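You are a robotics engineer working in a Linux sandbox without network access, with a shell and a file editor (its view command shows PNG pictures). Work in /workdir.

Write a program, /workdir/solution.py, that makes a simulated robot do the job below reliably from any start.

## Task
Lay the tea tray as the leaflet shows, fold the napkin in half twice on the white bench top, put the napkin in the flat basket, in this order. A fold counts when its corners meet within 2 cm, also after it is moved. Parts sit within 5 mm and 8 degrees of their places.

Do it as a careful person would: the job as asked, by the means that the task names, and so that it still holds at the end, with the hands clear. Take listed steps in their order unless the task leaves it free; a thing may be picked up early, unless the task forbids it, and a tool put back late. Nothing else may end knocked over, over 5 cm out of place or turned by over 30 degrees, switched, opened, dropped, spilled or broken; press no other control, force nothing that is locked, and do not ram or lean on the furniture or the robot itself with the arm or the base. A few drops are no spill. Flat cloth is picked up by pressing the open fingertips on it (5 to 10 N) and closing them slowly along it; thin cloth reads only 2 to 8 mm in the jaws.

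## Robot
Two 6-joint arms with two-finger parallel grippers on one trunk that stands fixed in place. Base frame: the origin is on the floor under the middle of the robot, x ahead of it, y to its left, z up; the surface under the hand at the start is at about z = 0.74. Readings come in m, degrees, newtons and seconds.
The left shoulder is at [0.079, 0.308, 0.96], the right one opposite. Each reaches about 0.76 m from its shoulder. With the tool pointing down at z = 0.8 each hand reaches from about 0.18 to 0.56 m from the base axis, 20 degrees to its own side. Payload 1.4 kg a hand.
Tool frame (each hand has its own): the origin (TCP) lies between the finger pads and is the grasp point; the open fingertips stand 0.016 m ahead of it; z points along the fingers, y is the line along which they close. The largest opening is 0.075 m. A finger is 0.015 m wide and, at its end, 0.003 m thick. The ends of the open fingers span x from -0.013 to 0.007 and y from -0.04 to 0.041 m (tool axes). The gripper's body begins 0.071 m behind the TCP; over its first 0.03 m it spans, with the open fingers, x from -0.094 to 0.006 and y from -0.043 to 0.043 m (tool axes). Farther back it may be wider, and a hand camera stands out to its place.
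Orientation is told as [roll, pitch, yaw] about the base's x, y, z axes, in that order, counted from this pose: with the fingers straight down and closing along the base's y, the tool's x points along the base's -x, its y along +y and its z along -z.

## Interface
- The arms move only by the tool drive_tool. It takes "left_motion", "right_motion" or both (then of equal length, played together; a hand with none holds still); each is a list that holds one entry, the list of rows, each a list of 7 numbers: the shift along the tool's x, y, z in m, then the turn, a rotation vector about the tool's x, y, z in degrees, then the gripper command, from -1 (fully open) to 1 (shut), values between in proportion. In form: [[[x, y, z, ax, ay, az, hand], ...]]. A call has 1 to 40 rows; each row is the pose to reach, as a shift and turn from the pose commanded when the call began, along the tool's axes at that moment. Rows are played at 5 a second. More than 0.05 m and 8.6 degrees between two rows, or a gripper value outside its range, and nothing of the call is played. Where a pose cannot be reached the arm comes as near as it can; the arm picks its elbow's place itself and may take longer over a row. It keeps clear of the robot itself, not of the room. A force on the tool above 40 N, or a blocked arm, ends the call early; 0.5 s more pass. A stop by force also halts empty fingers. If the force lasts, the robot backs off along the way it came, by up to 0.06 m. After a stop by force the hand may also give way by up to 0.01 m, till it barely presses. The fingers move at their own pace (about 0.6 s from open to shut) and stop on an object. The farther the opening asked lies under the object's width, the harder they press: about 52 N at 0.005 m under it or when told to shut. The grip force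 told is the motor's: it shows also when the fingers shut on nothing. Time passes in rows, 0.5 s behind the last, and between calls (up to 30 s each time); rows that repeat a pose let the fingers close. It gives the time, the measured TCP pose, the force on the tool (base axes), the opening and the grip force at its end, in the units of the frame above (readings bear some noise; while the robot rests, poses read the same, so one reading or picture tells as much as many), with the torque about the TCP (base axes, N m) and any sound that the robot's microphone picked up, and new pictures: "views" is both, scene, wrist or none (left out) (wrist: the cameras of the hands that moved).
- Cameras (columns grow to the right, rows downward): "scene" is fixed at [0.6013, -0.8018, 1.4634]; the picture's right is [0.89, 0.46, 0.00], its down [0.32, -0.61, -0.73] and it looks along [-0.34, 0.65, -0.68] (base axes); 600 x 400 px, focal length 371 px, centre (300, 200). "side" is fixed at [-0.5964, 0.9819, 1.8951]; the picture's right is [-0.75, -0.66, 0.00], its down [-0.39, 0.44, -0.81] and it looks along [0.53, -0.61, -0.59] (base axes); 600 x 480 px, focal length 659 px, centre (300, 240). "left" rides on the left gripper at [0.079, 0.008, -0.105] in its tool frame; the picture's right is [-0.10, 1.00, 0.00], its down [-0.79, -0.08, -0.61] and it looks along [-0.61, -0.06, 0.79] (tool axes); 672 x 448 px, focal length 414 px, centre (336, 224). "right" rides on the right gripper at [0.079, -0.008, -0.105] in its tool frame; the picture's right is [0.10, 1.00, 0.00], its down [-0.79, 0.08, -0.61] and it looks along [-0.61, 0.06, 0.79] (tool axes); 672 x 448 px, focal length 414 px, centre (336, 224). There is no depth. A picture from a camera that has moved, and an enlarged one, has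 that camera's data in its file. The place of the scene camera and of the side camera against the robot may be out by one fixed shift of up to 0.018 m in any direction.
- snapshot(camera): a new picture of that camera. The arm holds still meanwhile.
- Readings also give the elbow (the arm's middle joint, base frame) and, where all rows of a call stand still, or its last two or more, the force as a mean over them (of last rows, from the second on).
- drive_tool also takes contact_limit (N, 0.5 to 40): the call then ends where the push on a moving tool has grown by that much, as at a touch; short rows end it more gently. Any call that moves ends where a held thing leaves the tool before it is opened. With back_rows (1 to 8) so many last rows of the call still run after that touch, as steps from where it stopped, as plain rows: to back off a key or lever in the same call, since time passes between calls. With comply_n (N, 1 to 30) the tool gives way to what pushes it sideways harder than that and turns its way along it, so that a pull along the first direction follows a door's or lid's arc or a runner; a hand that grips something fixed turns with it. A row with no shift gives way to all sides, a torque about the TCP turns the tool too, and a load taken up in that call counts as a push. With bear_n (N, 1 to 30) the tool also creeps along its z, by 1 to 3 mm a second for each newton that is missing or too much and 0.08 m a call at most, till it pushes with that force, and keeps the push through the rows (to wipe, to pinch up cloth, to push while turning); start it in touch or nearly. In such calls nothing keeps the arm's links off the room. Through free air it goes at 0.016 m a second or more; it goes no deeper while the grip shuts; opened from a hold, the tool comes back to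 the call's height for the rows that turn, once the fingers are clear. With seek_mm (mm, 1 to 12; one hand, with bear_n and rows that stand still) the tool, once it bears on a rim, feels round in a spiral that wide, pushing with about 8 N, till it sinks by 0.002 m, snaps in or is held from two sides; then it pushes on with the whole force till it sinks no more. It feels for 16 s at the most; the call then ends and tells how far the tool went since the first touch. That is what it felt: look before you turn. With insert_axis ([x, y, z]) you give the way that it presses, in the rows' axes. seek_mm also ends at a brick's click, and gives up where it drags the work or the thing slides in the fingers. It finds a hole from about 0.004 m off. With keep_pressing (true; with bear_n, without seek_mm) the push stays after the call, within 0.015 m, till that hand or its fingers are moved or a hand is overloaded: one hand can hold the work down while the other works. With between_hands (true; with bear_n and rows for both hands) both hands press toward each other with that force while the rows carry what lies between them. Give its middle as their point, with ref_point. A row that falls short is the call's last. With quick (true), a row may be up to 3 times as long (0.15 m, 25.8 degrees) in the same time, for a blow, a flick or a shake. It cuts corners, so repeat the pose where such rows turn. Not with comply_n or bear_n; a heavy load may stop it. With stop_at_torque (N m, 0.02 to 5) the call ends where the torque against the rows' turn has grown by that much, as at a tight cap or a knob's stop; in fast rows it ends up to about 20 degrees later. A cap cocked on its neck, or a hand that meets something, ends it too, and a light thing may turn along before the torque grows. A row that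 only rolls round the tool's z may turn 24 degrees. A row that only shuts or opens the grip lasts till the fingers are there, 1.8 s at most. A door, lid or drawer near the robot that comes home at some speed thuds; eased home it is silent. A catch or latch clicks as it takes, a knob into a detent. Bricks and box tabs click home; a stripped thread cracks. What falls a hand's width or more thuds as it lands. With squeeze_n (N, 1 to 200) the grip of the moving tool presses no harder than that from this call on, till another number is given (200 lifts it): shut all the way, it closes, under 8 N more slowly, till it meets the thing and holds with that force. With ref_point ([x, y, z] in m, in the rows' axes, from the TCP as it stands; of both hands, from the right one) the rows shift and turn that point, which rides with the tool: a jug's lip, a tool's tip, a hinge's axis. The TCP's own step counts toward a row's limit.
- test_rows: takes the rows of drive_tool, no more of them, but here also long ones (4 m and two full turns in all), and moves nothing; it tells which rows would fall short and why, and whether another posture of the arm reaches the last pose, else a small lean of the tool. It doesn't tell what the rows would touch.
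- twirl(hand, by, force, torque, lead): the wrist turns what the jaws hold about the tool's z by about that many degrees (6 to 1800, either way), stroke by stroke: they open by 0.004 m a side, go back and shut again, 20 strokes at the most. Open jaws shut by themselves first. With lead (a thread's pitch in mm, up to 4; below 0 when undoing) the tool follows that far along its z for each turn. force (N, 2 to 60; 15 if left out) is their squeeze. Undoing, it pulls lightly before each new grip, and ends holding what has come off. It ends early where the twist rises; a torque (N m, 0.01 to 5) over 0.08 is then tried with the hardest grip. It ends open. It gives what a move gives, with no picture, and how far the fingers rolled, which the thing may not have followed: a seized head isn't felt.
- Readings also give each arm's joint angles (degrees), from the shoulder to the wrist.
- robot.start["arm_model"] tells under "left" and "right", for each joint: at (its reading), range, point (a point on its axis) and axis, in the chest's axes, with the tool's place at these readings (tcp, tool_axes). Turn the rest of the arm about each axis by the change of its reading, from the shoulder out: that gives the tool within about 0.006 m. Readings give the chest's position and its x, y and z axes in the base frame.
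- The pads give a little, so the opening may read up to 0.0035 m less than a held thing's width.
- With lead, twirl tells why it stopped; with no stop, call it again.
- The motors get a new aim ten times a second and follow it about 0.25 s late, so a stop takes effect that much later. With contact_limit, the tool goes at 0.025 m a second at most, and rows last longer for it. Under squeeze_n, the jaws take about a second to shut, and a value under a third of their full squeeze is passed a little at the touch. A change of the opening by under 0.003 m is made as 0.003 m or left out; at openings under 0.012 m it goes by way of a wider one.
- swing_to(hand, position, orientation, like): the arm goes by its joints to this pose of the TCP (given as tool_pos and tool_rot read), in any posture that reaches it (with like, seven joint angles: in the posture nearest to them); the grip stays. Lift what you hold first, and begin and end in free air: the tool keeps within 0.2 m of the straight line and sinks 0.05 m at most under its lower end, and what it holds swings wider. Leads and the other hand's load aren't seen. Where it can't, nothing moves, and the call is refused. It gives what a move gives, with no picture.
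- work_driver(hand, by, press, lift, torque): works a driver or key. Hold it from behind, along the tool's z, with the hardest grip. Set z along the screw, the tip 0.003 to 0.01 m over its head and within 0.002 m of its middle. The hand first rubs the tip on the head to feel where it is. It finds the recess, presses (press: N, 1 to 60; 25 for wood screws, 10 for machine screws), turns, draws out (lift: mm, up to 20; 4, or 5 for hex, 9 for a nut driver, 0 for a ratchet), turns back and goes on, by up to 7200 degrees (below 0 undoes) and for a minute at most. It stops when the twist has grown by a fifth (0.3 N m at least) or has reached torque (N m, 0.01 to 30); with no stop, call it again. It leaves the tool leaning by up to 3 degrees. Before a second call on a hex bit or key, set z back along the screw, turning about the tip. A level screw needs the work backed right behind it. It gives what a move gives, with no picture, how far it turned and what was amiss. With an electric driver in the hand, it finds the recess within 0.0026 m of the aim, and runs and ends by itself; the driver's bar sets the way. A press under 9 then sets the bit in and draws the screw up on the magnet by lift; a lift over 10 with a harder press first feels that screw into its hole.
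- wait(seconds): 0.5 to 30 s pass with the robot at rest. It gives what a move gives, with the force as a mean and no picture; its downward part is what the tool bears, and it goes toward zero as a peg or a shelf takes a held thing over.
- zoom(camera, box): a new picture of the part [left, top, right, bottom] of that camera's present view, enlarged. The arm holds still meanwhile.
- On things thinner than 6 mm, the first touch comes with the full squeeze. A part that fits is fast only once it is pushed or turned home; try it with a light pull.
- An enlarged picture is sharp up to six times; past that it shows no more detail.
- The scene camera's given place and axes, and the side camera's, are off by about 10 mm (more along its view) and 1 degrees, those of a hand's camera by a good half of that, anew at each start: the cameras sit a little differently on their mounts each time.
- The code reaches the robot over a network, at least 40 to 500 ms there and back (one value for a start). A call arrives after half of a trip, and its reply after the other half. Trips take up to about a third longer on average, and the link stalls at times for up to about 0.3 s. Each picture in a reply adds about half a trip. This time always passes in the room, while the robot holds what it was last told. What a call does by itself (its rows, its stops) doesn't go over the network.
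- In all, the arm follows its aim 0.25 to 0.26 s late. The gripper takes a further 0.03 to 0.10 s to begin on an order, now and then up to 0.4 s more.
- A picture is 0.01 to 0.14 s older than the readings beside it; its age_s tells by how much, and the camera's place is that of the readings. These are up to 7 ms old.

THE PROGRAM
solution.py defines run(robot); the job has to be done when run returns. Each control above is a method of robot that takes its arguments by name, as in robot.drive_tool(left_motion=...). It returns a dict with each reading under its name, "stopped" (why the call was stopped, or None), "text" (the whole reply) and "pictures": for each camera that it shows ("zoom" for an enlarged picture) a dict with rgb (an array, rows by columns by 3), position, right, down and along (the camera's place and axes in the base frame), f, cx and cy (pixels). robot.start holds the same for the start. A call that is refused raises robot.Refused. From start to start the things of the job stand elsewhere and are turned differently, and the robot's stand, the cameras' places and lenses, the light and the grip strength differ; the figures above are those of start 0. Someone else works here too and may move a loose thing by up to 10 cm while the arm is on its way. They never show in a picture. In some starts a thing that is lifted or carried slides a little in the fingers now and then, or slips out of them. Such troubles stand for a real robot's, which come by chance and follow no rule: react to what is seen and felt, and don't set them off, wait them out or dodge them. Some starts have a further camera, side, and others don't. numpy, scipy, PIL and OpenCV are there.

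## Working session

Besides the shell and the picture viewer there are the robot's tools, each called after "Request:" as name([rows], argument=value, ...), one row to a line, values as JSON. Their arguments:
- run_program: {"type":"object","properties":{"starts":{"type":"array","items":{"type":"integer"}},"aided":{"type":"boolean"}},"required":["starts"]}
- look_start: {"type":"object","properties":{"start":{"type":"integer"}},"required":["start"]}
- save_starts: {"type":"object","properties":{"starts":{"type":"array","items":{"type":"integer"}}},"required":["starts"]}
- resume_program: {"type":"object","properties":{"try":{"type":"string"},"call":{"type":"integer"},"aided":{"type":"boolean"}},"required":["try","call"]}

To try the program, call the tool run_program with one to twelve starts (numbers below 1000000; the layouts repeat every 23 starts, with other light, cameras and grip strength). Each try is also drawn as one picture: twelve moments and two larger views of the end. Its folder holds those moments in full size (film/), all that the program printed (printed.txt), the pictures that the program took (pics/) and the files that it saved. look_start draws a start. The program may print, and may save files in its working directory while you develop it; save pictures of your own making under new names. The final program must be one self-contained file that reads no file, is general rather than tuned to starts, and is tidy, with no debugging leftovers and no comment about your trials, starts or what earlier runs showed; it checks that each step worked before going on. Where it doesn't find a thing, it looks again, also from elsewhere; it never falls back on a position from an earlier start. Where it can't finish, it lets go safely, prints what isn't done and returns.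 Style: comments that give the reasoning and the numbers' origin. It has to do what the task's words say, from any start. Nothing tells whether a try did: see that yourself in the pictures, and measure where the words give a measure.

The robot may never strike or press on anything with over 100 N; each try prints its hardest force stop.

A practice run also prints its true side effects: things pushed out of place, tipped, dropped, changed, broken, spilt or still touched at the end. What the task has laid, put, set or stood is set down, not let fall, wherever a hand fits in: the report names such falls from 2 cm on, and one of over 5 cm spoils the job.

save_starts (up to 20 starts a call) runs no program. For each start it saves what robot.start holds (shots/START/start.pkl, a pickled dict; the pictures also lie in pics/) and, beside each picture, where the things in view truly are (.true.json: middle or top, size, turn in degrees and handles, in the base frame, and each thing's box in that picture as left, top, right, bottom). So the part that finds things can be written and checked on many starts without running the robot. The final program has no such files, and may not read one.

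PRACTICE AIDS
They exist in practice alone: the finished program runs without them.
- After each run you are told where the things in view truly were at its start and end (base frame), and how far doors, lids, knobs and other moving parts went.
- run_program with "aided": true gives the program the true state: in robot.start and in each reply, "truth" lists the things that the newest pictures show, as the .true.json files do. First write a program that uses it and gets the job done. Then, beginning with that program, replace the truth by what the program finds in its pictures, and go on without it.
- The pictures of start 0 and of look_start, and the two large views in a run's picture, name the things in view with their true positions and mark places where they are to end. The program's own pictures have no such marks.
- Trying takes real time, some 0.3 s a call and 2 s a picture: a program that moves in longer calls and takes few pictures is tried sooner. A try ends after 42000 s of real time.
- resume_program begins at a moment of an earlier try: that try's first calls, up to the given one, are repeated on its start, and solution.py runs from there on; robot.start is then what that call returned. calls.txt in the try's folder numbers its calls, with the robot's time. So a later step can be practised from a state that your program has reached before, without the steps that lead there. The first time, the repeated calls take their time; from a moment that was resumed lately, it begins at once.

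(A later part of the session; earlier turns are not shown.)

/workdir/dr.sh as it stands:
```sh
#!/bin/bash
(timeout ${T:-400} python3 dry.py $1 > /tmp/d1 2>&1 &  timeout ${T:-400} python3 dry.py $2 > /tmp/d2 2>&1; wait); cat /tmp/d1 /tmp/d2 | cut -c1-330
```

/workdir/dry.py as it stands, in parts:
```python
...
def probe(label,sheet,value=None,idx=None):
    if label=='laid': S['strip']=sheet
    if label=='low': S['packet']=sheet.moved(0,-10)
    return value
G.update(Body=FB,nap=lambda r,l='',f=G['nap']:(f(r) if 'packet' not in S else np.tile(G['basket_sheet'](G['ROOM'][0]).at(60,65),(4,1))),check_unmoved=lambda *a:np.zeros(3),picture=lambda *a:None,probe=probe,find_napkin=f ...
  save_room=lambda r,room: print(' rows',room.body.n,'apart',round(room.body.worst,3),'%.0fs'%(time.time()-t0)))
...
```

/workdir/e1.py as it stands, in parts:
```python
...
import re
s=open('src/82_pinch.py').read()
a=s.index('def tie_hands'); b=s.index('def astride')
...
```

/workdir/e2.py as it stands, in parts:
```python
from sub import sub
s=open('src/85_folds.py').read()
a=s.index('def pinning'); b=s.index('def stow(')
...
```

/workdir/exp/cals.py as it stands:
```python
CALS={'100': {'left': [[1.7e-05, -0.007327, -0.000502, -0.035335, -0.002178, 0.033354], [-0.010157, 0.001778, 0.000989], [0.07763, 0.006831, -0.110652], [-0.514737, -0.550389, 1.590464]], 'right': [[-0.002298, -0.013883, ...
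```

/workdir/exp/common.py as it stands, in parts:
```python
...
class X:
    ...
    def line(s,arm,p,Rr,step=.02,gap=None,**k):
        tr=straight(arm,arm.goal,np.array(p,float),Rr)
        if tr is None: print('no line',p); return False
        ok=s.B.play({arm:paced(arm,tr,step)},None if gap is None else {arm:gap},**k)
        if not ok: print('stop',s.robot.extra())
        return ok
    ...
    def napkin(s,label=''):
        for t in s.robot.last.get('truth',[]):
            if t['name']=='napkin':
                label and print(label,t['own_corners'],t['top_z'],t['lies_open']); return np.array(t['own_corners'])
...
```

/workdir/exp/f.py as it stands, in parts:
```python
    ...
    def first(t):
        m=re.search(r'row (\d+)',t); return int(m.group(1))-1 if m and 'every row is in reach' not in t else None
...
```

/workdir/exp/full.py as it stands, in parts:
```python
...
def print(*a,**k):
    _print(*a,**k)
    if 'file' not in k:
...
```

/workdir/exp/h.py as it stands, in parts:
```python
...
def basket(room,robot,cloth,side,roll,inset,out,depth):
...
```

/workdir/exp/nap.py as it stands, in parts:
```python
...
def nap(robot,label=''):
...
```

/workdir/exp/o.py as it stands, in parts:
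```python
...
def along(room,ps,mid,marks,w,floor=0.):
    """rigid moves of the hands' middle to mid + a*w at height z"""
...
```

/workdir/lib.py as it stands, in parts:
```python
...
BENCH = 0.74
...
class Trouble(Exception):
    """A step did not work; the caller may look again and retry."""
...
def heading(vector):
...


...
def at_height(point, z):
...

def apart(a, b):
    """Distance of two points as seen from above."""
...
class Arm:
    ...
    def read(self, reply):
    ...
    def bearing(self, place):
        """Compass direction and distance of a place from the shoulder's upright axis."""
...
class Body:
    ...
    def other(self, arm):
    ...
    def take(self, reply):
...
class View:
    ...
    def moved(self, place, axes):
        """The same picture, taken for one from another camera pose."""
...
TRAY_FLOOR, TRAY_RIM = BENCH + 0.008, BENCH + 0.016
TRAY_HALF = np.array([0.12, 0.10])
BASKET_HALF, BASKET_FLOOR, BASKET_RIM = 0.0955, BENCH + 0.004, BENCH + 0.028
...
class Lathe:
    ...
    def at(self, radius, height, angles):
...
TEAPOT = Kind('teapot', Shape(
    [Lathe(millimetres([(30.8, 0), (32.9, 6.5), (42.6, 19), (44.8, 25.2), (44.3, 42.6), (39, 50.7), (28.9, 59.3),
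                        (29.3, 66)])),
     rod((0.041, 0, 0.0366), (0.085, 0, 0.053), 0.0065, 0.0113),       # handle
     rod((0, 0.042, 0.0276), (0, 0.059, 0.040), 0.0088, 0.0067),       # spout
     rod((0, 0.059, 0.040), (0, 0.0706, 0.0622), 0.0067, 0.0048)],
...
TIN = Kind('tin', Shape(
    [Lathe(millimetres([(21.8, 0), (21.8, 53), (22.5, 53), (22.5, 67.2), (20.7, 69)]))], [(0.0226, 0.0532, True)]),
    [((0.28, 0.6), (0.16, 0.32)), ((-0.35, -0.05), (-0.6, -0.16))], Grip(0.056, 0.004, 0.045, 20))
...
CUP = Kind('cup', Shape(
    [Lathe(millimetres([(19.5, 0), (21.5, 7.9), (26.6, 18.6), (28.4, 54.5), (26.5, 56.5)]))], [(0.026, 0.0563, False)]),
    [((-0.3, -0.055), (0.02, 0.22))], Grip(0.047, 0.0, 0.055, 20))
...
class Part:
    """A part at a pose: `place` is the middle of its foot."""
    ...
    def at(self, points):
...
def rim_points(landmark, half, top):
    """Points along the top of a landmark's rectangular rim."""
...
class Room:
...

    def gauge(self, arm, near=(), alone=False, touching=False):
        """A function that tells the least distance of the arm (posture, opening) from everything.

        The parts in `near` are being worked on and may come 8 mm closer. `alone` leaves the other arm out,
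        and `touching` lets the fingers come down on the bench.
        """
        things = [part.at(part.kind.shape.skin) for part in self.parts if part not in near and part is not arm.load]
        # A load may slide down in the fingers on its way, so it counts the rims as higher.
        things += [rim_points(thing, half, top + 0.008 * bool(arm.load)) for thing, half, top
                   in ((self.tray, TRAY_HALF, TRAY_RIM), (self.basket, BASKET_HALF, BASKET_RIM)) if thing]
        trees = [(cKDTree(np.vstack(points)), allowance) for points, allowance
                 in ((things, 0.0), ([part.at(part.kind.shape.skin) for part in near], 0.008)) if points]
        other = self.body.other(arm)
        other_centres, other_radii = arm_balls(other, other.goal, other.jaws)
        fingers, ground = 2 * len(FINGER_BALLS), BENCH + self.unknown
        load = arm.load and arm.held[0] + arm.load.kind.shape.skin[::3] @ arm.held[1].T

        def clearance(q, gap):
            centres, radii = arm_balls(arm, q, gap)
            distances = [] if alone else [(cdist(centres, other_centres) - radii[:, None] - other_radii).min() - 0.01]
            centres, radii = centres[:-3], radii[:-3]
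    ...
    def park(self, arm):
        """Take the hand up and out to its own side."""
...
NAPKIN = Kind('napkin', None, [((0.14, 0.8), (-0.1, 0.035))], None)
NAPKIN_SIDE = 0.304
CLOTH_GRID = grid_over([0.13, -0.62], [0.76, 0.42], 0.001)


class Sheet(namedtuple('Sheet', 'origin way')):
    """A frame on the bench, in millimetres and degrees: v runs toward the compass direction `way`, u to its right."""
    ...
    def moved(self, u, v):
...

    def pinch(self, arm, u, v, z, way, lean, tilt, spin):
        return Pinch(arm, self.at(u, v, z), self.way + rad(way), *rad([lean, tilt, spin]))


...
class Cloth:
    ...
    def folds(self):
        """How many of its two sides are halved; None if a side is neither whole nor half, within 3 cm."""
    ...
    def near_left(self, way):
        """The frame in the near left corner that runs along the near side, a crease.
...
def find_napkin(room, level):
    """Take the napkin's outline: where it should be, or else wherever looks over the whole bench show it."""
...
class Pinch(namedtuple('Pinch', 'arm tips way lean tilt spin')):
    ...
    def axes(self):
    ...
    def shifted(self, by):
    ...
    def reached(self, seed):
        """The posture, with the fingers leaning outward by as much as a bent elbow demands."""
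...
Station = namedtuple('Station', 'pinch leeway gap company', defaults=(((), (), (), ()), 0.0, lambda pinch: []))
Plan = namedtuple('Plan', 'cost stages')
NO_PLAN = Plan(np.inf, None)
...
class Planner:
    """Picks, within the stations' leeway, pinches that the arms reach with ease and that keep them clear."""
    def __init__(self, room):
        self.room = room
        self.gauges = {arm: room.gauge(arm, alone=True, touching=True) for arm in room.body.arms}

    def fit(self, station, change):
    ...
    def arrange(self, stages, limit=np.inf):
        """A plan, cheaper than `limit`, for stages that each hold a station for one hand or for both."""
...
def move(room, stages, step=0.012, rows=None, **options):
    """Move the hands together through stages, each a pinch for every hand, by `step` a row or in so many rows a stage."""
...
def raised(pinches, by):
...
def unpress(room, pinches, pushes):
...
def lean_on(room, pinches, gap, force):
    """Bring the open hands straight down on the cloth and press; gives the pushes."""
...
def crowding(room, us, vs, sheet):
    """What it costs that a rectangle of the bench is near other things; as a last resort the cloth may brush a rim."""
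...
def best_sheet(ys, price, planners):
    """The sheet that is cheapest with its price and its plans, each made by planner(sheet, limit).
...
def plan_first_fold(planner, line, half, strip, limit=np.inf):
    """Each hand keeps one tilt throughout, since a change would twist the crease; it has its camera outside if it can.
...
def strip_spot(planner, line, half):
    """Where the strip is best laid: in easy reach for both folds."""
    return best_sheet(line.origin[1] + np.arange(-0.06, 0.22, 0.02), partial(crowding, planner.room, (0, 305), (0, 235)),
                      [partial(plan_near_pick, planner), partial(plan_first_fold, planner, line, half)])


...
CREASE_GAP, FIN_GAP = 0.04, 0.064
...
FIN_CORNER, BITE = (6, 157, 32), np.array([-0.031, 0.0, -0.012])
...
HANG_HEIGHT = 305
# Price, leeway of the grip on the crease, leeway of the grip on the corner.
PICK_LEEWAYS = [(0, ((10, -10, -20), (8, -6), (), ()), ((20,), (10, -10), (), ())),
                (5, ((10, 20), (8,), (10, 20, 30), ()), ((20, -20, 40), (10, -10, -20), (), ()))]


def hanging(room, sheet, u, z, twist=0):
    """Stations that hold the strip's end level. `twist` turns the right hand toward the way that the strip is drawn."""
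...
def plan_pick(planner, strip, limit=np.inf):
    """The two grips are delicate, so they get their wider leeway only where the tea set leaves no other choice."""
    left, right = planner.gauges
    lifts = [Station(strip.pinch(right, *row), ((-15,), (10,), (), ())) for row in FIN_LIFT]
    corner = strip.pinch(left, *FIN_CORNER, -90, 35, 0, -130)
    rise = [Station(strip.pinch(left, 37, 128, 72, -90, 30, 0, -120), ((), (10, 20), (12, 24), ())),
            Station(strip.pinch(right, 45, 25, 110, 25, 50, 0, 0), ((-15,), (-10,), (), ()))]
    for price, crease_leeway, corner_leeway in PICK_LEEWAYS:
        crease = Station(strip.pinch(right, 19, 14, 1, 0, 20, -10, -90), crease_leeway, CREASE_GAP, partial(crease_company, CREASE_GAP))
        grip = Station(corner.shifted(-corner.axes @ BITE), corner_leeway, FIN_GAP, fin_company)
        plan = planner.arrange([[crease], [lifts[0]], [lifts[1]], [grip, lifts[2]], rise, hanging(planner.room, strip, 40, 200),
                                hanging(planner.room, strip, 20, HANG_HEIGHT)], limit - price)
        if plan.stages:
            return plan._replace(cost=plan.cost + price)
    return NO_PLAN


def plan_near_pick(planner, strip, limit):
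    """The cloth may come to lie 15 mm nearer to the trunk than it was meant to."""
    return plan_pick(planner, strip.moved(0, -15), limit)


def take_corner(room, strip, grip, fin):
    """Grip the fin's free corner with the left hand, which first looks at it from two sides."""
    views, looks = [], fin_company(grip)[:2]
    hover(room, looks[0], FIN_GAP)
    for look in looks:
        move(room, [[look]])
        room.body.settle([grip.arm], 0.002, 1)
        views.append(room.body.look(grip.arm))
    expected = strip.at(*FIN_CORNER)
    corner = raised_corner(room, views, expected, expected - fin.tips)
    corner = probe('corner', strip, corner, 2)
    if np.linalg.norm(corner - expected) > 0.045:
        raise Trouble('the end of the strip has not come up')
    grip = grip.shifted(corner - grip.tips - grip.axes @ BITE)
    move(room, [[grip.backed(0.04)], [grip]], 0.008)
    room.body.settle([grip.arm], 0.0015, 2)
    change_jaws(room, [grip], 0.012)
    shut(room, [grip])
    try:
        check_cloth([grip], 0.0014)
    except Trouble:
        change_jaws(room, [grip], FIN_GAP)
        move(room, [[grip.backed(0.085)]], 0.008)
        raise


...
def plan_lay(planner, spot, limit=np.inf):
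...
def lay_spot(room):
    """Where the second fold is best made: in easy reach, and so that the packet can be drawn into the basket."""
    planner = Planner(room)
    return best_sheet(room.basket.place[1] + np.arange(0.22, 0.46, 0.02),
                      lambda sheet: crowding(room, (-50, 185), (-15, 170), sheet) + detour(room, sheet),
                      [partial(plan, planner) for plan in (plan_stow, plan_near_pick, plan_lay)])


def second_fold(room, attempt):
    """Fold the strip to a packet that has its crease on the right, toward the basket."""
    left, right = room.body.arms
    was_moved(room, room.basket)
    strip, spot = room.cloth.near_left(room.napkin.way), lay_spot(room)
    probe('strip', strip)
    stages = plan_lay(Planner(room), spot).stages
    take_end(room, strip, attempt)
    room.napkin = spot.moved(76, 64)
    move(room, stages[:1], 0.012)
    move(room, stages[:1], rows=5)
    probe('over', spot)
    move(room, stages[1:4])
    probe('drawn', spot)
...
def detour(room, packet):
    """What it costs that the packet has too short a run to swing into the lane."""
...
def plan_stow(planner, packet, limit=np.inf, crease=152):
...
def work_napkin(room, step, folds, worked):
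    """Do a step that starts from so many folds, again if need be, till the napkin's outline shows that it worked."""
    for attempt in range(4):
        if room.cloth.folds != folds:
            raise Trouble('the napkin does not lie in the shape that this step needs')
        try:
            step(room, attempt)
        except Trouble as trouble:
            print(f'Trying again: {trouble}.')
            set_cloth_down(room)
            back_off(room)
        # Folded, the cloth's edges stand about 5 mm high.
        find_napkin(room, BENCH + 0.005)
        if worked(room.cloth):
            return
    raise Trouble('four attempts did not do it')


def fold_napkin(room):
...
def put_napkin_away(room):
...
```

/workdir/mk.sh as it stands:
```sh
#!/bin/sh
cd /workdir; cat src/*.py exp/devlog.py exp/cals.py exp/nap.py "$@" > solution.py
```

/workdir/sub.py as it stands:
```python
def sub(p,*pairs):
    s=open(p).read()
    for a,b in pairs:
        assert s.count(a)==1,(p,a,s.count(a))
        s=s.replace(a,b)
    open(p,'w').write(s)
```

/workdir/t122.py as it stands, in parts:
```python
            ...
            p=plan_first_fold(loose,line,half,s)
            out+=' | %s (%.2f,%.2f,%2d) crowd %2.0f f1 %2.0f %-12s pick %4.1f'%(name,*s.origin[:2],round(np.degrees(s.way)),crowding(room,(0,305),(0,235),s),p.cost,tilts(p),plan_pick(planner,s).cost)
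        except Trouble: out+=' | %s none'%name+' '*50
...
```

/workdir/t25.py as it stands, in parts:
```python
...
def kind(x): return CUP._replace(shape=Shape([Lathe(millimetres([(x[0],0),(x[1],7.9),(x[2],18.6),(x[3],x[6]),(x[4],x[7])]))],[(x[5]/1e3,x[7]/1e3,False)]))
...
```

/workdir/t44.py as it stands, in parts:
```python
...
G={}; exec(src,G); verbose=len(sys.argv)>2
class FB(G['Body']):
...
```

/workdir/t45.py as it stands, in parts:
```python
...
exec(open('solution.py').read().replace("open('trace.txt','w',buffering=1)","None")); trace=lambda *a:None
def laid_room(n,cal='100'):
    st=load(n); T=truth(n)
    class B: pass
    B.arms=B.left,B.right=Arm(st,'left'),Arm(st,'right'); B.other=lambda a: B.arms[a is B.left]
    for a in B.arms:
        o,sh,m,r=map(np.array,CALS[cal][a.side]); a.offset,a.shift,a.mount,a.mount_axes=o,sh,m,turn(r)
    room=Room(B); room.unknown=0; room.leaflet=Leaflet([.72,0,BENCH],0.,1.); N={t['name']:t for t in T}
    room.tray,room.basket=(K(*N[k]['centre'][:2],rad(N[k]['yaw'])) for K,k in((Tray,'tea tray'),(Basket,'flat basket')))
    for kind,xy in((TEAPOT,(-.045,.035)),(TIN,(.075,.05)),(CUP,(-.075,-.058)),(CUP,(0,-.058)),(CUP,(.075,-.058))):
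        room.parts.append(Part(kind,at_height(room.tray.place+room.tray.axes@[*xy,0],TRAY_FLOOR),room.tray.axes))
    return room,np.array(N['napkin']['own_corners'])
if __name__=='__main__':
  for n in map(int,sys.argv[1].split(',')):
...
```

```bash
cd /workdir && cat > e3.py <<'E'
from sub import sub
sub('src/50_room.py',
('''    def gauge(self, arm, near=(), alone=False, touching=False):''','''    def gauge(self, arm, near=(), alone=False, touching=False, margin=0.0):'''),
('''        The parts in `near` are being worked on and may come 8 mm closer. `alone` leaves the other arm out,
        and `touching` lets the fingers come down on the bench.
''','''        The parts in `near` are being worked on and may come 8 mm closer; the others count as `margin` larger.
        `alone` leaves the other arm out, and `touching` lets the fingers come down on the bench.
'''),
('''        things = [part.at(part.kind.shape.skin) for part in self.parts if part not in near and part is not arm.load]
        # A load may slide down in the fingers on its way, so it counts the rims as higher.
        things += [rim_points(thing, half, top + 0.008 * bool(arm.load)) for thing, half, top
                   in ((self.tray, TRAY_HALF, TRAY_RIM), (self.basket, BASKET_HALF, BASKET_RIM)) if thing]
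        trees = [(cKDTree(np.vstack(points)), allowance) for points, allowance
                 in ((things, 0.0), ([part.at(part.kind.shape.skin) for part in near], 0.008)) if points]
''','''        others = [part for part in self.parts if part not in near and part is not arm.load]
        skins = [[part.at(part.kind.shape.skin) for part in parts] for parts in (near, others)]
        # A load may slide down in the fingers on its way, so it counts the rims as higher.
        rims = [rim_points(thing, half, top + 0.008 * bool(arm.load)) for thing, half, top
                in ((self.tray, TRAY_HALF, TRAY_RIM), (self.basket, BASKET_HALF, BASKET_RIM)) if thing]
        trees = [(cKDTree(np.vstack(points)), allowance) for points, allowance in zip(skins + [rims], (0.008, -margin, 0.0)) if points]
'''))
sub('src/82_pinch.py',
('''        self.gauges = {arm: room.gauge(arm, alone=True, touching=True) for arm in room.body.arms}
''','''        # Near the tea set, each arm is some 5 mm unsure of where the other has put things.
        self.gauges = {arm: room.gauge(arm, alone=True, touching=True, margin=0.006) for arm in room.body.arms}
'''))
sub('src/85_folds.py',
('''    """Where the strip is best laid: in easy reach for both folds."""
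    return best_sheet(line.origin[1] + np.arange(-0.06, 0.22, 0.02), partial(crowding, planner.room, (0, 305), (0, 235)),
                      [partial(plan_near_pick, planner), partial(plan_first_fold, planner, line, half)])
''','''    """Where the strip is best laid: in easy reach for this fold and, unless sliding it comes cheaper, for the next."""
    def pick_or_slide(strip, limit):
        # The cloth may come to lie 15 mm nearer to the trunk than it was meant to.
        return Plan(min(plan_pick(planner, strip.moved(0, -15), min(limit, SLIDE_PRICE)).cost, SLIDE_PRICE), None)
    return best_sheet(line.origin[1] + np.arange(-0.06, 0.22, 0.02), partial(crowding, planner.room, (0, 305), (0, 235)),
                      [pick_or_slide, partial(plan_first_fold, planner, line, half)])
'''),
('''# Price, leeway of the grip on the crease, leeway of the grip on the corner.
PICK_LEEWAYS = [(0, ((10, -10, -20), (8, -6), (), ()), ((20,), (10, -10), (), ())),
                (5, ((10, 20), (8,), (10, 20, 30), ()), ((20, -20, 40), (10, -10, -20), (), ()))]
''','''# These grips are delicate and leave the arms little leeway; where they cost more than this, the strip is slid elsewhere.
SLIDE_PRICE = 9
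'''),
('''    """The two grips are delicate, so they get their wider leeway only where the tea set leaves no other choice."""
    left, right = planner.gauges
''','''    left, right = planner.gauges
    crease = Station(strip.pinch(right, 19, 14, 1, 0, 20, -10, -90), ((10, -10, -20), (8, -6), (), ()),
                     CREASE_GAP, partial(crease_company, CREASE_GAP))
'''),
('''    corner = strip.pinch(left, *FIN_CORNER, -90, 35, 0, -130)
''','''    corner = strip.pinch(left, *FIN_CORNER, -90, 35, 0, -130)
    grip = Station(corner.shifted(-corner.axes @ BITE), ((20,), (10, -10), (), ()), FIN_GAP, fin_company)
'''),
('''    for price, crease_leeway, corner_leeway in PICK_LEEWAYS:
        crease = Station(strip.pinch(right, 19, 14, 1, 0, 20, -10, -90), crease_leeway, CREASE_GAP, partial(crease_company, CREASE_GAP))
        grip = Station(corner.shifted(-corner.axes @ BITE), corner_leeway, FIN_GAP, fin_company)
        plan = planner.arrange([[crease], [lifts[0]], [lifts[1]], [grip, lifts[2]], rise, hanging(planner.room, strip, 40, 200),
                                hanging(planner.room, strip, 20, HANG_HEIGHT)], limit - price)
        if plan.stages:
            return plan._replace(cost=plan.cost + price)
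    return NO_PLAN


def plan_near_pick(planner, strip, limit):
    """The cloth may come to lie 15 mm nearer to the trunk than it was meant to."""
    return plan_pick(planner, strip.moved(0, -15), limit)
''','''    return planner.arrange([[crease], [lifts[0]], [lifts[1]], [grip, lifts[2]], rise, hanging(planner.room, strip, 40, 200),
                            hanging(planner.room, strip, 20, HANG_HEIGHT)], limit)


def plan_slide(planner, strip, goal, limit=np.inf):
    """Both shut hands lean on the strip's centre line, pointing away from their shoulders, and go with it."""
    def station(sheet, arm, u):
        way = np.degrees(arm.bearing(strip.at(u, 74))[0] - strip.way)
        return Station(sheet.pinch(arm, u, 74, 0, way, 15, 0, 0), ((20, -20, 40, -40), (-10, 10, 20), (), ()),
                       company=lambda pinch: raised([pinch], 0.05))
    return planner.arrange([[station(sheet, arm, u) for arm, u in zip(planner.gauges, (70, 230))]
                            for sheet in (strip, strip.halfway(goal), goal)], limit)


def slide_strip(room, strip):
    """Slide the strip to where its end is easy to take. Pressed by two fingertips, both layers go along."""
    planner = Planner(room)

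    def price(goal):
        return 20 * apart(goal.origin, strip.origin) + sum(crowding(room, (0, 305), (0, 150), sheet) for sheet in (goal, strip.halfway(goal)))
    # It may end a centimetre short of its goal, or beyond it.
    picks = [lambda goal, limit, by=by: plan_pick(planner, goal.moved(by, by), limit) for by in (-7, 7)]
    goal = best_sheet(room.basket.place[1] + np.arange(0.22, 0.46, 0.02), price, picks + [partial(plan_slide, planner, strip)])
    stages = plan_slide(planner, strip, goal).stages
    for arm in room.body.arms:
        room.park(arm)
    pushes = lean_on(room, stages[0], 0.0, 7)
    room.napkin = goal.moved(152, 74)
    move(room, stages[1:] + stages[-1:], 0.008, pushes=pushes)
    probe('slid', goal)
    unpress(room, stages[-1], pushes)
    move(room, [raised(stages[-1], 0.05)], 0.008)
    room.park(room.body.left)


def handy_strip(room):
    """The frame of the strip, once it lies where its end can be taken."""
    strip = room.cloth.near_left(room.napkin.way)
    if not plan_pick(Planner(room), strip, SLIDE_PRICE).stages:
        probe('slide', strip)
        slide_strip(room, strip)
        find_napkin(room, FOLDED_EDGE)
    return room.cloth.near_left(room.napkin.way)
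'''),
('''    grip = grip.shifted(corner - grip.tips - grip.axes @ BITE)
''','''    grip = grip.shifted(corner - grip.tips - grip.axes @ BITE)
    if room.gauge(grip.arm, alone=True, touching=True)(grip.reached(grip.arm.goal), FIN_GAP) < -0.004:
        raise Trouble('there is no room for the left hand at the corner')
'''),
('''[partial(plan, planner) for plan in (plan_stow, plan_near_pick, plan_lay)])''','''[partial(plan_stow, planner), partial(plan_lay, planner)])'''),
('''    strip, spot = room.cloth.near_left(room.napkin.way), lay_spot(room)
''','''    strip, spot = handy_strip(room), lay_spot(room)
'''))
sub('src/80_napkin.py',
('''NAPKIN_SIDE = 0.304
''','''NAPKIN_SIDE = 0.304
FOLDED_EDGE = BENCH + 0.005  # about how high its edges stand once it is folded
'''),
('''    def pinch(self, arm, u, v, z, way, lean, tilt, spin):''','''    def halfway(self, other):
        return Sheet((self.origin + other.origin) / 2, (self.way + other.way) / 2)

    def pinch(self, arm, u, v, z, way, lean, tilt, spin):'''))
sub('src/90_run.py',
('''        # Folded, the cloth's edges stand about 5 mm high.
        find_napkin(room, BENCH + 0.005)
''','''        find_napkin(room, FOLDED_EDGE)
'''))
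E
python3 e3.py && cat src/*.py > lib.py && ./mk.sh && cat > t123.py <<'E'
import sys,time; from fake import *
exec(open('exp/cals.py').read())
def trace(*a): pass
import lib; lib.trace=trace; lib.probe=lambda *a:None
src=open('t45.py').read(); exec(src[src.index('def laid_room'):src.index('if __name__')])
BY={int(k)%23:k for k in CALS}
def tilts(plan): return ''.join('%d%s'%(round(abs(np.degrees(p.tilt))),'+-'[int(p.spin*p.arm.sign<0)]) for p in plan.stages[0])
def S(s): return '(%.2f,%.2f,%2d)'%(*s.origin[:2],round(np.degrees(s.way)))
class Done(Exception): pass
for n in map(int,sys.argv[1].split(',')):
    room,C=laid_room(n,BY.get(n,'100')); t0=time.time(); planner=Planner(room)
    left,right=(C[0]+C[3])/2,(C[1]+C[2])/2; line,half=Sheet((left+right)/2,heading(right-left)+np.pi/2),126
    out='%2d '%n
    try:
        s=strip_spot(planner,line,half); p=plan_first_fold(planner,line,half,s); pk=plan_pick(planner,s).cost
        out+='%s cr %2.0f f1 %2.0f %s pick %4.1f %ds'%(S(s),crowding(room,(0,305),(0,235),s),p.cost,tilts(p),pk,time.time()-t0); t0=time.time()
        if pk>SLIDE_PRICE:
            keep=lib.best_sheet; G=[]
            def bs(*a): G.append(keep(*a)); raise Done
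            lib.best_sheet=bs
            try: lib.slide_strip(room,s)
            except Done: g=G[0]; out+=' SLIDE %s %.1f pick %.1f %ds'%(S(g),plan_slide(planner,s,g).cost,plan_pick(planner,g).cost,time.time()-t0)
            finally: lib.best_sheet=keep
        t0=time.time(); spot=lay_spot(room); out+=' | lay %s cr %.0f %.1f stow %.1f det %.1f %ds'%(S(spot),crowding(room,(-50,185),(-15,170),spot),plan_lay(planner,spot).cost,plan_stow(planner,spot).cost,detour(room,spot),time.time()-t0)
    except Trouble as e: out+=' NONE'
    print(out,flush=True)
E
(timeout 570 python3 t123.py 18,20,14,22,0,2,4,6,8,10,12,16 > /tmp/a1 2>&1 & timeout 570 python3 t123.py 21,9,15,17,1,3,5,7,11,13,19 > /tmp/a2 2>&1; wait); cat /tmp/a1 /tmp/a2 | sort -n
```

```text
 0 (0.30,0.01, 8) cr  0 f1 15 0+0+ pick  2.6 24s | lay (0.32,-0.07,32) cr 0 10.2 stow 1.3 det 0.0 17s
 1 (0.30,0.05, 8) cr  0 f1 14 0+0+ pick  2.8 18s | lay (0.30,-0.04,32) cr 0 4.5 stow 0.9 det 0.0 9s
 2 (0.30,0.10,24) cr  2 f1 14 0+0+ pick  1.9 14s | lay (0.32,0.02,32) cr 0 4.4 stow 0.9 det 0.0 9s
 3 (0.30,0.06,16) cr  0 f1 15 0+0+ pick  2.6 17s | lay (0.32,0.01,24) cr 0 5.5 stow 0.9 det 0.0 8s
 4 (0.32,-0.02,24) cr  0 f1 21 8+0+ pick  1.5 19s | lay (0.32,-0.04,32) cr 0 7.0 stow 5.1 det 0.0 14s
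 5 (0.28,0.06,16) cr  1 f1 11 0+0+ pick  inf 8s SLIDE (0.38,-0.00,32) 1.5 pick 2.7 5s | lay (0.30,-0.06,32) cr 0 3.7 stow 0.9 det 1.4 6s
 6 (0.30,0.28, 0) cr  0 f1 17 0+0+ pick  inf 13s SLIDE (0.32,0.14,40) 4.3 pick 0.0 4s | lay (0.34,0.09,24) cr 0 4.2 stow 0.9 det 0.0 9s
 7 (0.30,0.00, 8) cr  0 f1 17 0+0+ pick  2.2 17s | lay (0.32,-0.05,32) cr 0 7.8 stow 2.9 det 0.0 18s
 8 (0.28,0.20,24) cr  0 f1 16 0+0- pick  inf 22s SLIDE (0.32,0.08,40) 3.6 pick 0.0 6s | lay (0.32,0.02,32) cr 0 0.2 stow 6.1 det 0.0 10s
 9 (0.30,-0.01, 8) cr  1 f1 17 0+0+ pick  inf 12s SLIDE (0.36,-0.08,32) 1.7 pick 4.0 9s | lay (0.36,-0.14,32) cr 0 20.0 stow 4.4 det 0.0 23s
10 (0.32,-0.03,24) cr  2 f1 22 8+0+ pick  1.1 19s | lay (0.32,-0.01,32) cr 0 0.3 stow 2.1 det 0.0 6s
11 (0.32,-0.03,24) cr  3 f1 22 8+0+ pick  1.5 18s | lay (0.32,0.01,32) cr 0 4.5 stow 8.4 det 0.0 12s
12 (0.30,0.02, 8) cr  2 f1 17 0+0+ pick  3.7 14s | lay (0.32,-0.09,32) cr 0 6.0 stow 3.1 det 0.0 13s
13 (0.32,-0.00,24) cr  2 f1 21 8+0+ pick  1.5 22s | lay (0.32,0.00,32) cr 0 1.5 stow 3.8 det 0.0 10s
14 (0.34,-0.01,32) cr  1 f1 24 8+0+ pick  1.6 13s | lay (0.34,-0.03,32) cr 0 9.4 stow 0.9 det 0.0 10s
15 (0.28,0.17,16) cr  2 f1 18 0+0+ pick  inf 16s SLIDE (0.38,0.06,40) 5.3 pick 2.0 5s | lay (0.34,0.08,24) cr 0 8.0 stow 0.9 det 0.0 11s
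16 (0.26,-0.03,40) cr  1 f1 13 0+0- pick  inf 14s SLIDE (0.32,-0.05,32) 3.5 pick 0.5 8s | lay (0.32,-0.03,32) cr 0 5.1 stow 5.0 det 0.0 10s
17 (0.30,0.01, 8) cr  2 f1 14 0+0+ pick  inf 11s SLIDE (0.36,-0.08,32) 2.1 pick 3.6 6s | lay (0.32,-0.11,24) cr 0 15.2 stow 1.7 det 0.0 15s
18 (0.30,-0.00, 8) cr  1 f1 18 0+0+ pick  inf 7s SLIDE (0.38,-0.06,32) 2.2 pick 3.6 7s | lay (0.34,-0.14,32) cr 0 17.4 stow 1.6 det 0.0 18s
19 (0.30,0.07, 8) cr  3 f1 13 0+0+ pick  3.7 18s | lay (0.30,-0.04,32) cr 0 4.5 stow 0.9 det 0.0 7s
20 (0.30,-0.04,16) cr  1 f1 20 8+0+ pick  6.9 9s | lay (0.32,-0.11,24) cr 0 18.0 stow 1.6 det 0.0 15s
21 (0.28,0.08, 8) cr  3 f1 13 0+0+ pick  inf 8s SLIDE (0.40,0.04,32) 5.2 pick 3.9 6s | lay (0.30,-0.05,40) cr 0 7.2 stow 3.4 det 0.0 10s
22 (0.26,0.02,16) cr  1 f1 12 0+0+ pick  inf 12s SLIDE (0.34,-0.01,24) 0.7 pick 1.5 8s | lay (0.32,-0.07,32) cr 0 9.5 stow 2.0 det 0.0 15s
```

```bash
cd /workdir && cat > e3.py <<'E'
from sub import sub
sub('src/85_folds.py',
('''        return Plan(min(plan_pick(planner, strip.moved(0, -15), min(limit, SLIDE_PRICE)).cost, SLIDE_PRICE), None)
''','''        return Plan(min(plan_pick(planner, strip.moved(0, -15), min(limit, DEAREST_PICK)).cost, SLIDE_PRICE), None)
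'''),
('''where they cost more than this, the strip is slid elsewhere.
SLIDE_PRICE = 9
''','''where they cost too much, the strip is slid elsewhere first.
DEAREST_PICK, SLIDE_PRICE = 9, 16
'''),
('plan_pick(Planner(room), strip, SLIDE_PRICE)','plan_pick(Planner(room), strip, DEAREST_PICK)'))
E
python3 e3.py; cat exp/nap.py; cat exp/zf.py | head -30; sed -n 1,30p t44.py | cut -c1-260
```

```text
import os,re
def setup(robot):
    n=re.search(r'start(\d+)',os.getcwd()).group(1)
    if 'arm_model' not in robot.start or 'scene' not in robot.start.get('pictures',{}):
        first=pickle.load(open(f'/workdir/runs/{FIRST_RUN}_start{n}/log.pkl','rb'))['start']
        now={**first,**robot.start,'pictures':first['pictures']}; robot=LOG[0]=Logged(robot); robot.start=robot.last=now; things=first['truth']
        B=Body(type('R',(),{'start':first})); B.robot=robot
        for a in B.arms: a.read(now); a.jaws=a.gap
    else:
        robot=LOG[0]=Logged(robot); B=Body(robot); things=robot.start['truth']
    room=Room(B); c=CALS[n]
    for a in B.arms:
        o,sh,m,r=map(np.array,c[a.side]); a.offset,a.shift,a.mount,a.mount_axes=o,sh,m,turn(r); B.renew_aim(a)
    room.tray,room.basket=Tray(*c['marks'][0]),Basket(*c['marks'][1]); room.unknown=0; room.leaflet=Leaflet([.69,0,BENCH],0.,1.)
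    K={'small cup':CUP,'tea tin':TIN,'tea strainer':STRAINER,'teapot lid':LID,'clay teapot':TEAPOT}
    for t in things:
        if t['name'] in K:
            p=at_height(t['centre'],BENCH); R=about_z(rad(t['yaw']))
            room.parts.append(Part(K[t['name']],p-R@[.022,.0145,0]*(t['name']=='clay teapot'),R))
    return robot,room,n
FIRST_RUN='031'
def nap(robot,label=''):
    for t in robot.last.get('truth',[]):
        if t['name']=='napkin':
            C=np.array(t['own_corners']); d=lambda i,j:((C[i]-C[j])*1e3@about_z(getattr(nap,'ang',0.))).round().astype(int)[:2].tolist()
            if label: trace('NAP',label,'top %d'%((t['top_z']-BENCH)*1e3),'open',t['lies_open'],'x',d(3,0),d(2,1),'y',d(0,1),d(3,2),'max %d'%(cdist(C,C).max()*1e3),'z',((C[:,2]-BENCH)*1e3).round().astype(int))
            return C
def shot(robot,at,half=55):
    p=robot.start['pictures']['scene']; l=np.array([p['right'],p['down'],p['along']])@(at-p['position']); u=np.array([p['cx'],p['cy']])+p['f']*l[:2]/l[2]
    robot.zoom(camera='scene',box=[int(u[0]-1.5*half),int(u[1]-half),int(u[0]+1.5*half),int(u[1]+half)])
USE='230 232 235 239 242 245 247 250 210 211 209 212'.split()
W=91
def bench_packet(room):
    packet=PROBE[0]=room.cloth.near_left(room.napkin.way); probe('packet',packet); return packet
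def basket_jog(robot,room,kind,over,force):
    right=room.body.right; trace('VARIANT',0,kind,over,force)
    box=PROBE[0]=Sheet(room.basket.place,basket_sheet(room).way-np.pi/2); probe('packet',box)
    C=nap(robot)[ORDER]; top=box.local(C[3]); du,dv=-W-over-top[0],W+over-top[1]
    start=box.pinch(right,top[0]+45,top[1]-45,8,0,0,0,0)
    plan=Planner(room).arrange([[Station(start,((),(10,20),(),(45,-45)))]])
    ways={'diag':[du*box.u+dv*box.v],'uv':[du*box.u,du*box.u+dv*box.v],'u':[du*box.u]}[kind]
    trace('travel',round(du),round(dv)); stroke(room,plan.stages[0][0],[w/1e3 for w in ways],force); probe('done',box)
    robot.tag='basketview'; find_napkin(room,BENCH+.009); robot.tag=''
def tried(room,f,*a):
    try: f(*a)
    except Trouble as e: trace('EMPTY',e); set_cloth_down(room); back_off(room); find_napkin(room,BENCH+.005)
def bench_jog(room,side,travel,force):
    right=room.body.right; trace('VARIANT',0,side,travel,force); packet=bench_packet(room)
    if side=='u': p=packet.local(room.cloth.hem(packet.at(60,118),-packet.u)); fence=packet.pinch(right,p[0]-7,118,0,90,0,0,90)
    else: p=packet.local(room.cloth.hem(packet.at(35,90),packet.v)); fence=packet.pinch(right,35,p[1]+7,0,0,0,0,-90)
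    plan=Planner(room).arrange([[Station(fence,((),(),(10,-10,20,-20),(180,-180)),.064)]])
    if not plan.stages: trace('no plan'); return
    room.park(room.body.left); jog(room,plan.stages[0][0],.064,travel/1e3,force); probe('done',packet); find_napkin(room,BENCH+.005)
def corner_test(room,depth,lean):
    right=room.body.right; trace('VARIANT',0,'corner',depth,lean); packet=bench_packet(room)
    out=unit(packet.u-packet.v); tip=room.cloth.farthest(out)
    grip=Pinch(right,tip-depth/1e3*out+.001*UP,packet.way+rad(45),rad(lean),0.,rad(90))
    plan=Planner(room).arrange([[Station(grip,((15,30),(),(10,-10,-20),(-180,)),.05,partial(crease_company,.05))]])
    if not plan.stages: trace('no plan'); return
    grip=plan.stages[0][0]; trace('cost',round(plan.cost,1),np.degrees([grip.way-packet.way,grip.tilt,grip.spin]).round()); room.park(room.body.left)
# dry run of the napkin experiment with a kinematic stand-in
import sys,os,time; from fake import *
src=open('solution.py').read().replace("open('trace.txt','w',buffering=1)","None")
G={}; exec(src,G); verbose=len(sys.argv)>2
class FB(G['Body']):
    def __init__(s,r): s.left,s.right=s.arms=G['Arm'](r.start,'left'),G['Arm'](r.start,'right'); s.n=0; s.worst=1
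    def play(s,tracks,gaps=None,pushes=None,**o):
        n=len(next(iter(tracks.values()))); s.n+=n+3
        for a,t in tracks.items():
            rows=np.array(a.rows(t,np.broadcast_to((gaps or {}).get(a,a.jaws),n),np.broadcast_to((pushes or {}).get(a,0.),n))[0]); prev=np.zeros(7)
            for r in rows:
                if np.linalg.norm(r[:3]-prev[:3])>.05 or np.linalg.norm(turn_of(turn(rad(r[3:6]))@turn(rad(prev[3:6])).T))>rad(8.6): import traceback; print('BIGROW',[f.name+":"+str(f.lineno) for f in traceback.extract_stack()[1:-1]]); break
                prev=r
        for i in range(n):
            for a,t in tracks.items(): a.q=a.goal=np.array(t[i])
            (c,r),(c2,r2)=(G['arm_balls'](a,a.q,.02) for a in s.arms); v=(cdist(c,c2)-r[:,None]-r2).min(); s.worst=min(s.worst,v)
            if v<0 and i==n-1: import traceback; print("CLASH",round(v,3),[f.name+":"+str(f.lineno) for f in traceback.extract_stack()[1:-1]])
        for a in tracks:
            a.force=np.array([0,0,np.ravel((pushes or {}).get(a,0.))[-1]])
            if gaps and a in gaps: a.jaws=np.ravel(gaps[a])[-1]; a.gap=max(a.jaws,.003)
        return True
    def look(s,arm): return arm.pose()
    def renew_aim(s,arm): pass
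    def settle(s,*a,**k): pass
    def take(s,r): return r
S={}
def trace(*a):
    if a[0]=='FIRST': S['first']=a[1],rad(a[2]),a[3]
    if a[0]=='SECOND': S['H']=a[1]; S['sign']=1 if a[4]=='left' else -1; S['H']=a[1]+[.135,0,0]
    if verbose or a[0] in('FIRST','SECOND','THIRD','skip','GAVE UP') or 'Traceback' in str(a[0]): print(*a,end=' | ')
```

```bash
cd /workdir && cat > exp/zg.py <<'E'
@guarded
def run(robot,room,n):
    room.parts=[Part(kind,at_height(room.tray.place+room.tray.axes@[*xy,0],TRAY_FLOOR),room.tray.axes) for kind,xy in((TEAPOT,(-.045,.035)),(TIN,(.075,.05)),(CUP,(-.075,-.058)),(CUP,(0,-.058)),(CUP,(.075,-.058)))]
    C=nap(robot); room.napkin=Sheet(at_height(C.mean(0),BENCH),0.)
    fold_napkin(room); put_napkin_away(room)
E
python3 - <<'E'
from sub import sub
sub('dry.py',("    if label=='laid': S['strip']=sheet\n","    if label in('laid','slid'): S['strip']=sheet\n    if label=='in': S['packet']=G['Sheet'](sheet.origin,sheet.way-np.pi/2).moved(-76,-74)\n"))
E
./mk.sh exp/probe.py exp/zg.py && T=550 ./dr.sh 248,239,230 251,245,250
```

```text
248 SHEET [ 0.32 -0.    0.74] 8 33.5 | Traceback (most recent call last):
  File "<string>", line 2948, in run
  File "<string>", line 2962, in run
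  File "<string>", line 2842, in fold_napkin
  File "<string>", line 2828, in work_napkin
  File "<string>", line 2686, in second_fold
  File "<string>", line 1371, in was_moved
AttributeError: 'tuple' object has no attribute 'without'
 | CRASH
 rows 289 apart 0.016 15s
239 SHEET [ 0.26 -0.04  0.74] 16 34.6 | Traceback (most recent call last):
  File "<string>", line 2948, in run
  File "<string>", line 2962, in run
  File "<string>", line 2842, in fold_napkin
  File "<string>", line 2828, in work_napkin
  File "<string>", line 2686, in second_fold
  File "<string>", line 1371, in was_moved
AttributeError: 'tuple' object has no attribute 'without'
 | CRASH
 rows 280 apart 0.015 15s
230 SHEET [0.3  0.02 0.74] 8 15.6 | Traceback (most recent call last):
  File "<string>", line 2948, in run
  File "<string>", line 2962, in run
  File "<string>", line 2842, in fold_napkin
  File "<string>", line 2828, in work_napkin
  File "<string>", line 2686, in second_fold
  File "<string>", line 1371, in was_moved
AttributeError: 'tuple' object has no attribute 'without'
 | CRASH
 rows 283 apart 0.014 18s
251 SHEET [0.3  0.09 0.74] 8 31.6 | Traceback (most recent call last):
  File "<string>", line 2948, in run
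  File "<string>", line 2962, in run
  File "<string>", line 2842, in fold_napkin
  File "<string>", line 2828, in work_napkin
  File "<string>", line 2686, in second_fold
  File "<string>", line 1371, in was_moved
AttributeError: 'tuple' object has no attribute 'without'
 | CRASH
 rows 285 apart 0.01 12s
245 SHEET [0.28 0.18 0.74] 16 36.2 | Traceback (most recent call last):
  File "<string>", line 2948, in run
  File "<string>", line 2962, in run
  File "<string>", line 2842, in fold_napkin
  File "<string>", line 2828, in work_napkin
  File "<string>", line 2686, in second_fold
  File "<string>", line 1371, in was_moved
AttributeError: 'tuple' object has no attribute 'without'
 | CRASH
 rows 303 apart 0.008 14s
250 SHEET [ 0.3  -0.05  0.74] 16 30.4 | Traceback (most recent call last):
  File "<string>", line 2948, in run
  File "<string>", line 2962, in run
  File "<string>", line 2842, in fold_napkin
  File "<string>", line 2828, in work_napkin
  File "<string>", line 2686, in second_fold
  File "<string>", line 1371, in was_moved
AttributeError: 'tuple' object has no attribute 'without'
 | CRASH
 rows 283 apart 0.043 13s
```

```bash
cd /workdir && python3 - <<'E'
from sub import sub
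sub('dry.py',("G.update(Body=FB,","G.update(Body=FB,was_moved=lambda *a:False,"))
E
T=550 ./dr.sh 248,239,230 251,245,250; cat src/60_survey.py
```

```text
248 SHEET [ 0.32 -0.    0.74] 8 33.5 | SHEET [ 0.38 -0.06  0.74] 32 15.4 | SHEET [ 0.34 -0.11  0.74] 24 17.9 |  rows 1021 apart 0.015 44s
239 SHEET [ 0.26 -0.04  0.74] 16 34.6 | SHEET [ 0.36 -0.09  0.74] 32 12.2 | SHEET [ 0.36 -0.14  0.74] 32 23.6 |  rows 1020 apart 0.015 52s
230 SHEET [0.3  0.02 0.74] 8 15.6 | SHEET [ 0.32 -0.06  0.74] 32 9.4 |  rows 864 apart 0.013 41s
251 SHEET [0.3  0.09 0.74] 8 31.6 | SHEET [0.4  0.05 0.74] 24 23.2 | SHEET [ 0.3  -0.05  0.74] 40 10.8 |  rows 1016 apart 0.003 35s
245 SHEET [0.28 0.18 0.74] 16 36.2 | SHEET [0.36 0.05 0.74] 40 14.9 | SHEET [0.34 0.09 0.74] 24 7.6 |  rows 987 apart 0.001 43s
250 SHEET [ 0.3  -0.05  0.74] 16 30.4 | SHEET [ 0.32 -0.11  0.74] 24 19.0 |  rows 861 apart 0.009 35s
# ---------------------------------------------------------------- the survey

WORK_AREA = (0.19, -0.80), (0.86, 0.74)
# Looks over the left half of the bench, mirrored for the right: spot (x, y), yaw, tilt, distance.
# The first four cover it; the others see it from elsewhere.
OVERVIEW = [(0.32, 0.33, 0, 0, 0.38), (0.52, 0.50, 10, 12, 0.40), (0.54, 0.16, -10, 12, 0.40), (0.66, 0.34, 0, 22, 0.42),
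            (0.36, 0.14, -40, 5, 0.38), (0.36, 0.54, 40, 5, 0.38), (0.58, 0.26, -45, 18, 0.40),
            (0.58, 0.46, 45, 18, 0.40), (0.62, 0.02, -20, 25, 0.40), (0.66, 0.62, 25, 25, 0.42)]
# Looks at a landmark (yaw, tilt, distance) that turn the wrist's three joints enough to tell their errors apart.
ROUND_LOOKS = [(0, 0, 0.34), (70, 0, 0.33), (-70, 0, 0.33), (40, 12, 0.35), (-40, 12, 0.35), (100, 10, 0.33),
               (-100, 10, 0.33)]
SIDE_LOOKS = [(45, 15, 0.42), (80, 20, 0.45), (110, 20, 0.45)]


def overview(room, arm, looks):
    views = (room.peer(arm, np.array([x, arm.sign * y, BENCH]), arm.sign * yaw, tilt, distance)
             for x, y, yaw, tilt, distance in looks)
    return [view for view in views if view]


def looks_everywhere(room, looks):
    views = []
    for arm in room.body.arms:
        room.park(room.body.other(arm))
        views += overview(room, arm, looks)
    return views


def looks_at(room, spot, swings, tilt, distance, arm=None):
    """Pictures of a spot by this hand or the nearer one, from these directions off its straight way there, as asked for."""
    arm = arm or min(room.body.arms, key=lambda arm: arm.bearing(spot)[1])
    room.park(room.body.other(arm))
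    ahead = np.degrees(arm.bearing(spot)[0])
    yield from filter(None, (room.peer(arm, spot, ahead + swing, tilt, distance) for swing in swings))


def sightings_of(landmark, views, turned=15):
    """What these views tell of a landmark that is known only roughly, if they show enough of it."""
    found = []
    for view in views:
        score, seen = landmark.search(view, np.degrees(landmark.yaw) + np.arange(-turned, turned + 1, 5))
        try:
            if score > 0.45:
                found.append(seen.sight(view)._replace(landmark=landmark))
        except Trouble:
            pass
    return found


def note_move(room, landmark, place, yaw):
    """Note a new pose of the basket, or of the tray with what stands on it."""
    before, riders = copy(landmark), [part for part in room.parts if not off_tray(room, part.place)]
    landmark.__init__(*place[:2], yaw)
    for part in riders if landmark is room.tray else ():
        part.place = landmark.place + landmark.axes @ before.local(part.place)
        part.axes = landmark.axes @ before.axes.T @ part.axes


def was_moved(room, landmark):
    """Look whether someone has moved the tray or the basket; if so, note where it is now."""
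    for view in looks_at(room, landmark.place, (0, 45, -45, 90, -90), 0, 0.36):
        for sighting in sightings_of(landmark, [view.without(room.parts)], 40):
            axes = view.axes @ sighting.seen.axes.T
            place, yaw = view.place - axes @ sighting.seen.place, heading(axes[:, 0])
            trace('LANDMARK', type(landmark).__name__, ((place - landmark.place) * 1e3).round(1), round(np.degrees(wrapped(yaw - landmark.yaw)), 1))
            if apart(place, landmark.place) < 0.008 and abs(wrapped(yaw - landmark.yaw)) < rad(3):
                return False
            note_move(room, landmark, place, yaw)
            return True
    trace('LANDMARK unseen')
    return False


def fit_agreeing(arm, sightings, landmark, worst):
    """Calibrate an arm, leaving out sightings that misfit by over 3 times their expected error.

    One that misfits by over `worst` shows that a landmark has been moved.
    """
    while len(sightings) >= 3:
        # Across the bench the arm is stretched, and gives half as much again.
        misfits = fit_arm(arm, sightings, [landmark]) / [1 if one.landmark is landmark else 1.5 for one in sightings]
        misfits[[arm.elbow(one.view.q) < LEAST_ELBOW for one in sightings]] = 3
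        trace('calibrate', arm.side, misfits.round(1))
        if misfits.max() < 3:
            return
        if misfits.max() > worst:
            break
        del sightings[misfits.argmax()]
    raise Trouble(f'the {arm.side} arm could not be calibrated')


def calibrate(room, arm, kind, worst):
    """Find the landmark on an arm's side of the bench and calibrate the arm by it; gives it and the views taken."""
    room.park(room.body.other(arm))
    views = []
    for looks in (OVERVIEW[:4], OVERVIEW[4:]):
        views += overview(room, arm, looks)
        score, landmark = max((kind.search(view) for view in views), key=lambda match: match[0])
        if score > 0.62:
            break
    if score < 0.5:
        raise Trouble(f'the {kind.__name__.lower()} is not to be seen')
    close = [view for view in (room.peer(arm, landmark.place, *look) for look in ROUND_LOOKS) if view]
    views += close
    find_mount(arm, views)
    for view in views:
        view.recalibrate()
    sightings = sightings_of(landmark, close)
    fit_agreeing(arm, sightings, landmark, worst)
    if room.tray:
        # The tray ties the second arm into the first one's frame.
        across_bench = [view for view in (room.peer(arm, room.tray.place, *look) for look in SIDE_LOOKS) if view]
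        fit_agreeing(arm, sightings + sightings_of(room.tray, across_bench), landmark, worst)
        views += across_bench
    for view in views:
        view.recalibrate()
    # Where the arm turns out to have been at full stretch, its camera was not where the readings put it.
    return landmark, [view for view in views if arm.elbow(view.q) > LEAST_ELBOW]


def find_parts(room, views):
    """Find the seven parts, looking again from elsewhere if one is not seen twice over."""
    for looks in (OVERVIEW[4:], OVERVIEW[:4], ()):
        # The teapot comes first, as bits of it look like its lid.
        parts = []
        for kind, count in ((TEAPOT, 1), (TIN, 1), (CUP, 3), (LID, 1), (STRAINER, 1)):
            parts += agreed_parts(kind, views, *WORK_AREA, BENCH, parts)[:count]
        if len(parts) == 7 and min(part.score for part in parts) > 0.55:
            break
        views = views + looks_everywhere(room, looks)
    if len(parts) < 7:
        raise Trouble('not all parts of the tea set are to be seen')
    room.parts, room.unknown = parts, 0.0
    tin = parts[1]
    for view in views:
        seek_label(room, tin, view)


def seek_label(room, tin, view):
    """Unless the tin's turn is known, learn what this view tells of it."""
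    if view and not room.label_known and view.inside(view.pixels(tin.middle)):
        seen = tin.fitted(view, standing(TIN), room.others(tin))
        if seen.score > 0.7:
            room.note_label(seen, view, room.others(tin))
            tin.axes = seen.axes


def calibrate_both(room):
    """Calibrate both arms in one frame; gives the views taken."""
    for worst in (8, 8, np.inf):
        try:
            room.tray = room.basket = None
            room.tray, left_views = calibrate(room, room.body.left, Tray, worst)
            room.basket, right_views = calibrate(room, room.body.right, Basket, worst)
            if was_moved(room, room.tray):
                raise Trouble('the tray, which ties the arms together, was moved meanwhile')
            return left_views + right_views
        except Trouble as trouble:
            print(f'Trying again: {trouble}.')
    raise Trouble('the arms could not be calibrated')


def survey(room):
    """Calibrate the arms and find everything on the bench."""
    for arm in room.body.arms:
        room.body.renew_aim(arm)
    views = calibrate_both(room)
    room.leaflet = Leaflet.search(views)
    find_parts(room, views)
    with suppress(Trouble):
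        room.napkin = Sheet(Cloth(room, views[:4] + [view for view in views if view.arm is room.body.right][:4], BENCH).middle, 0.0)
```

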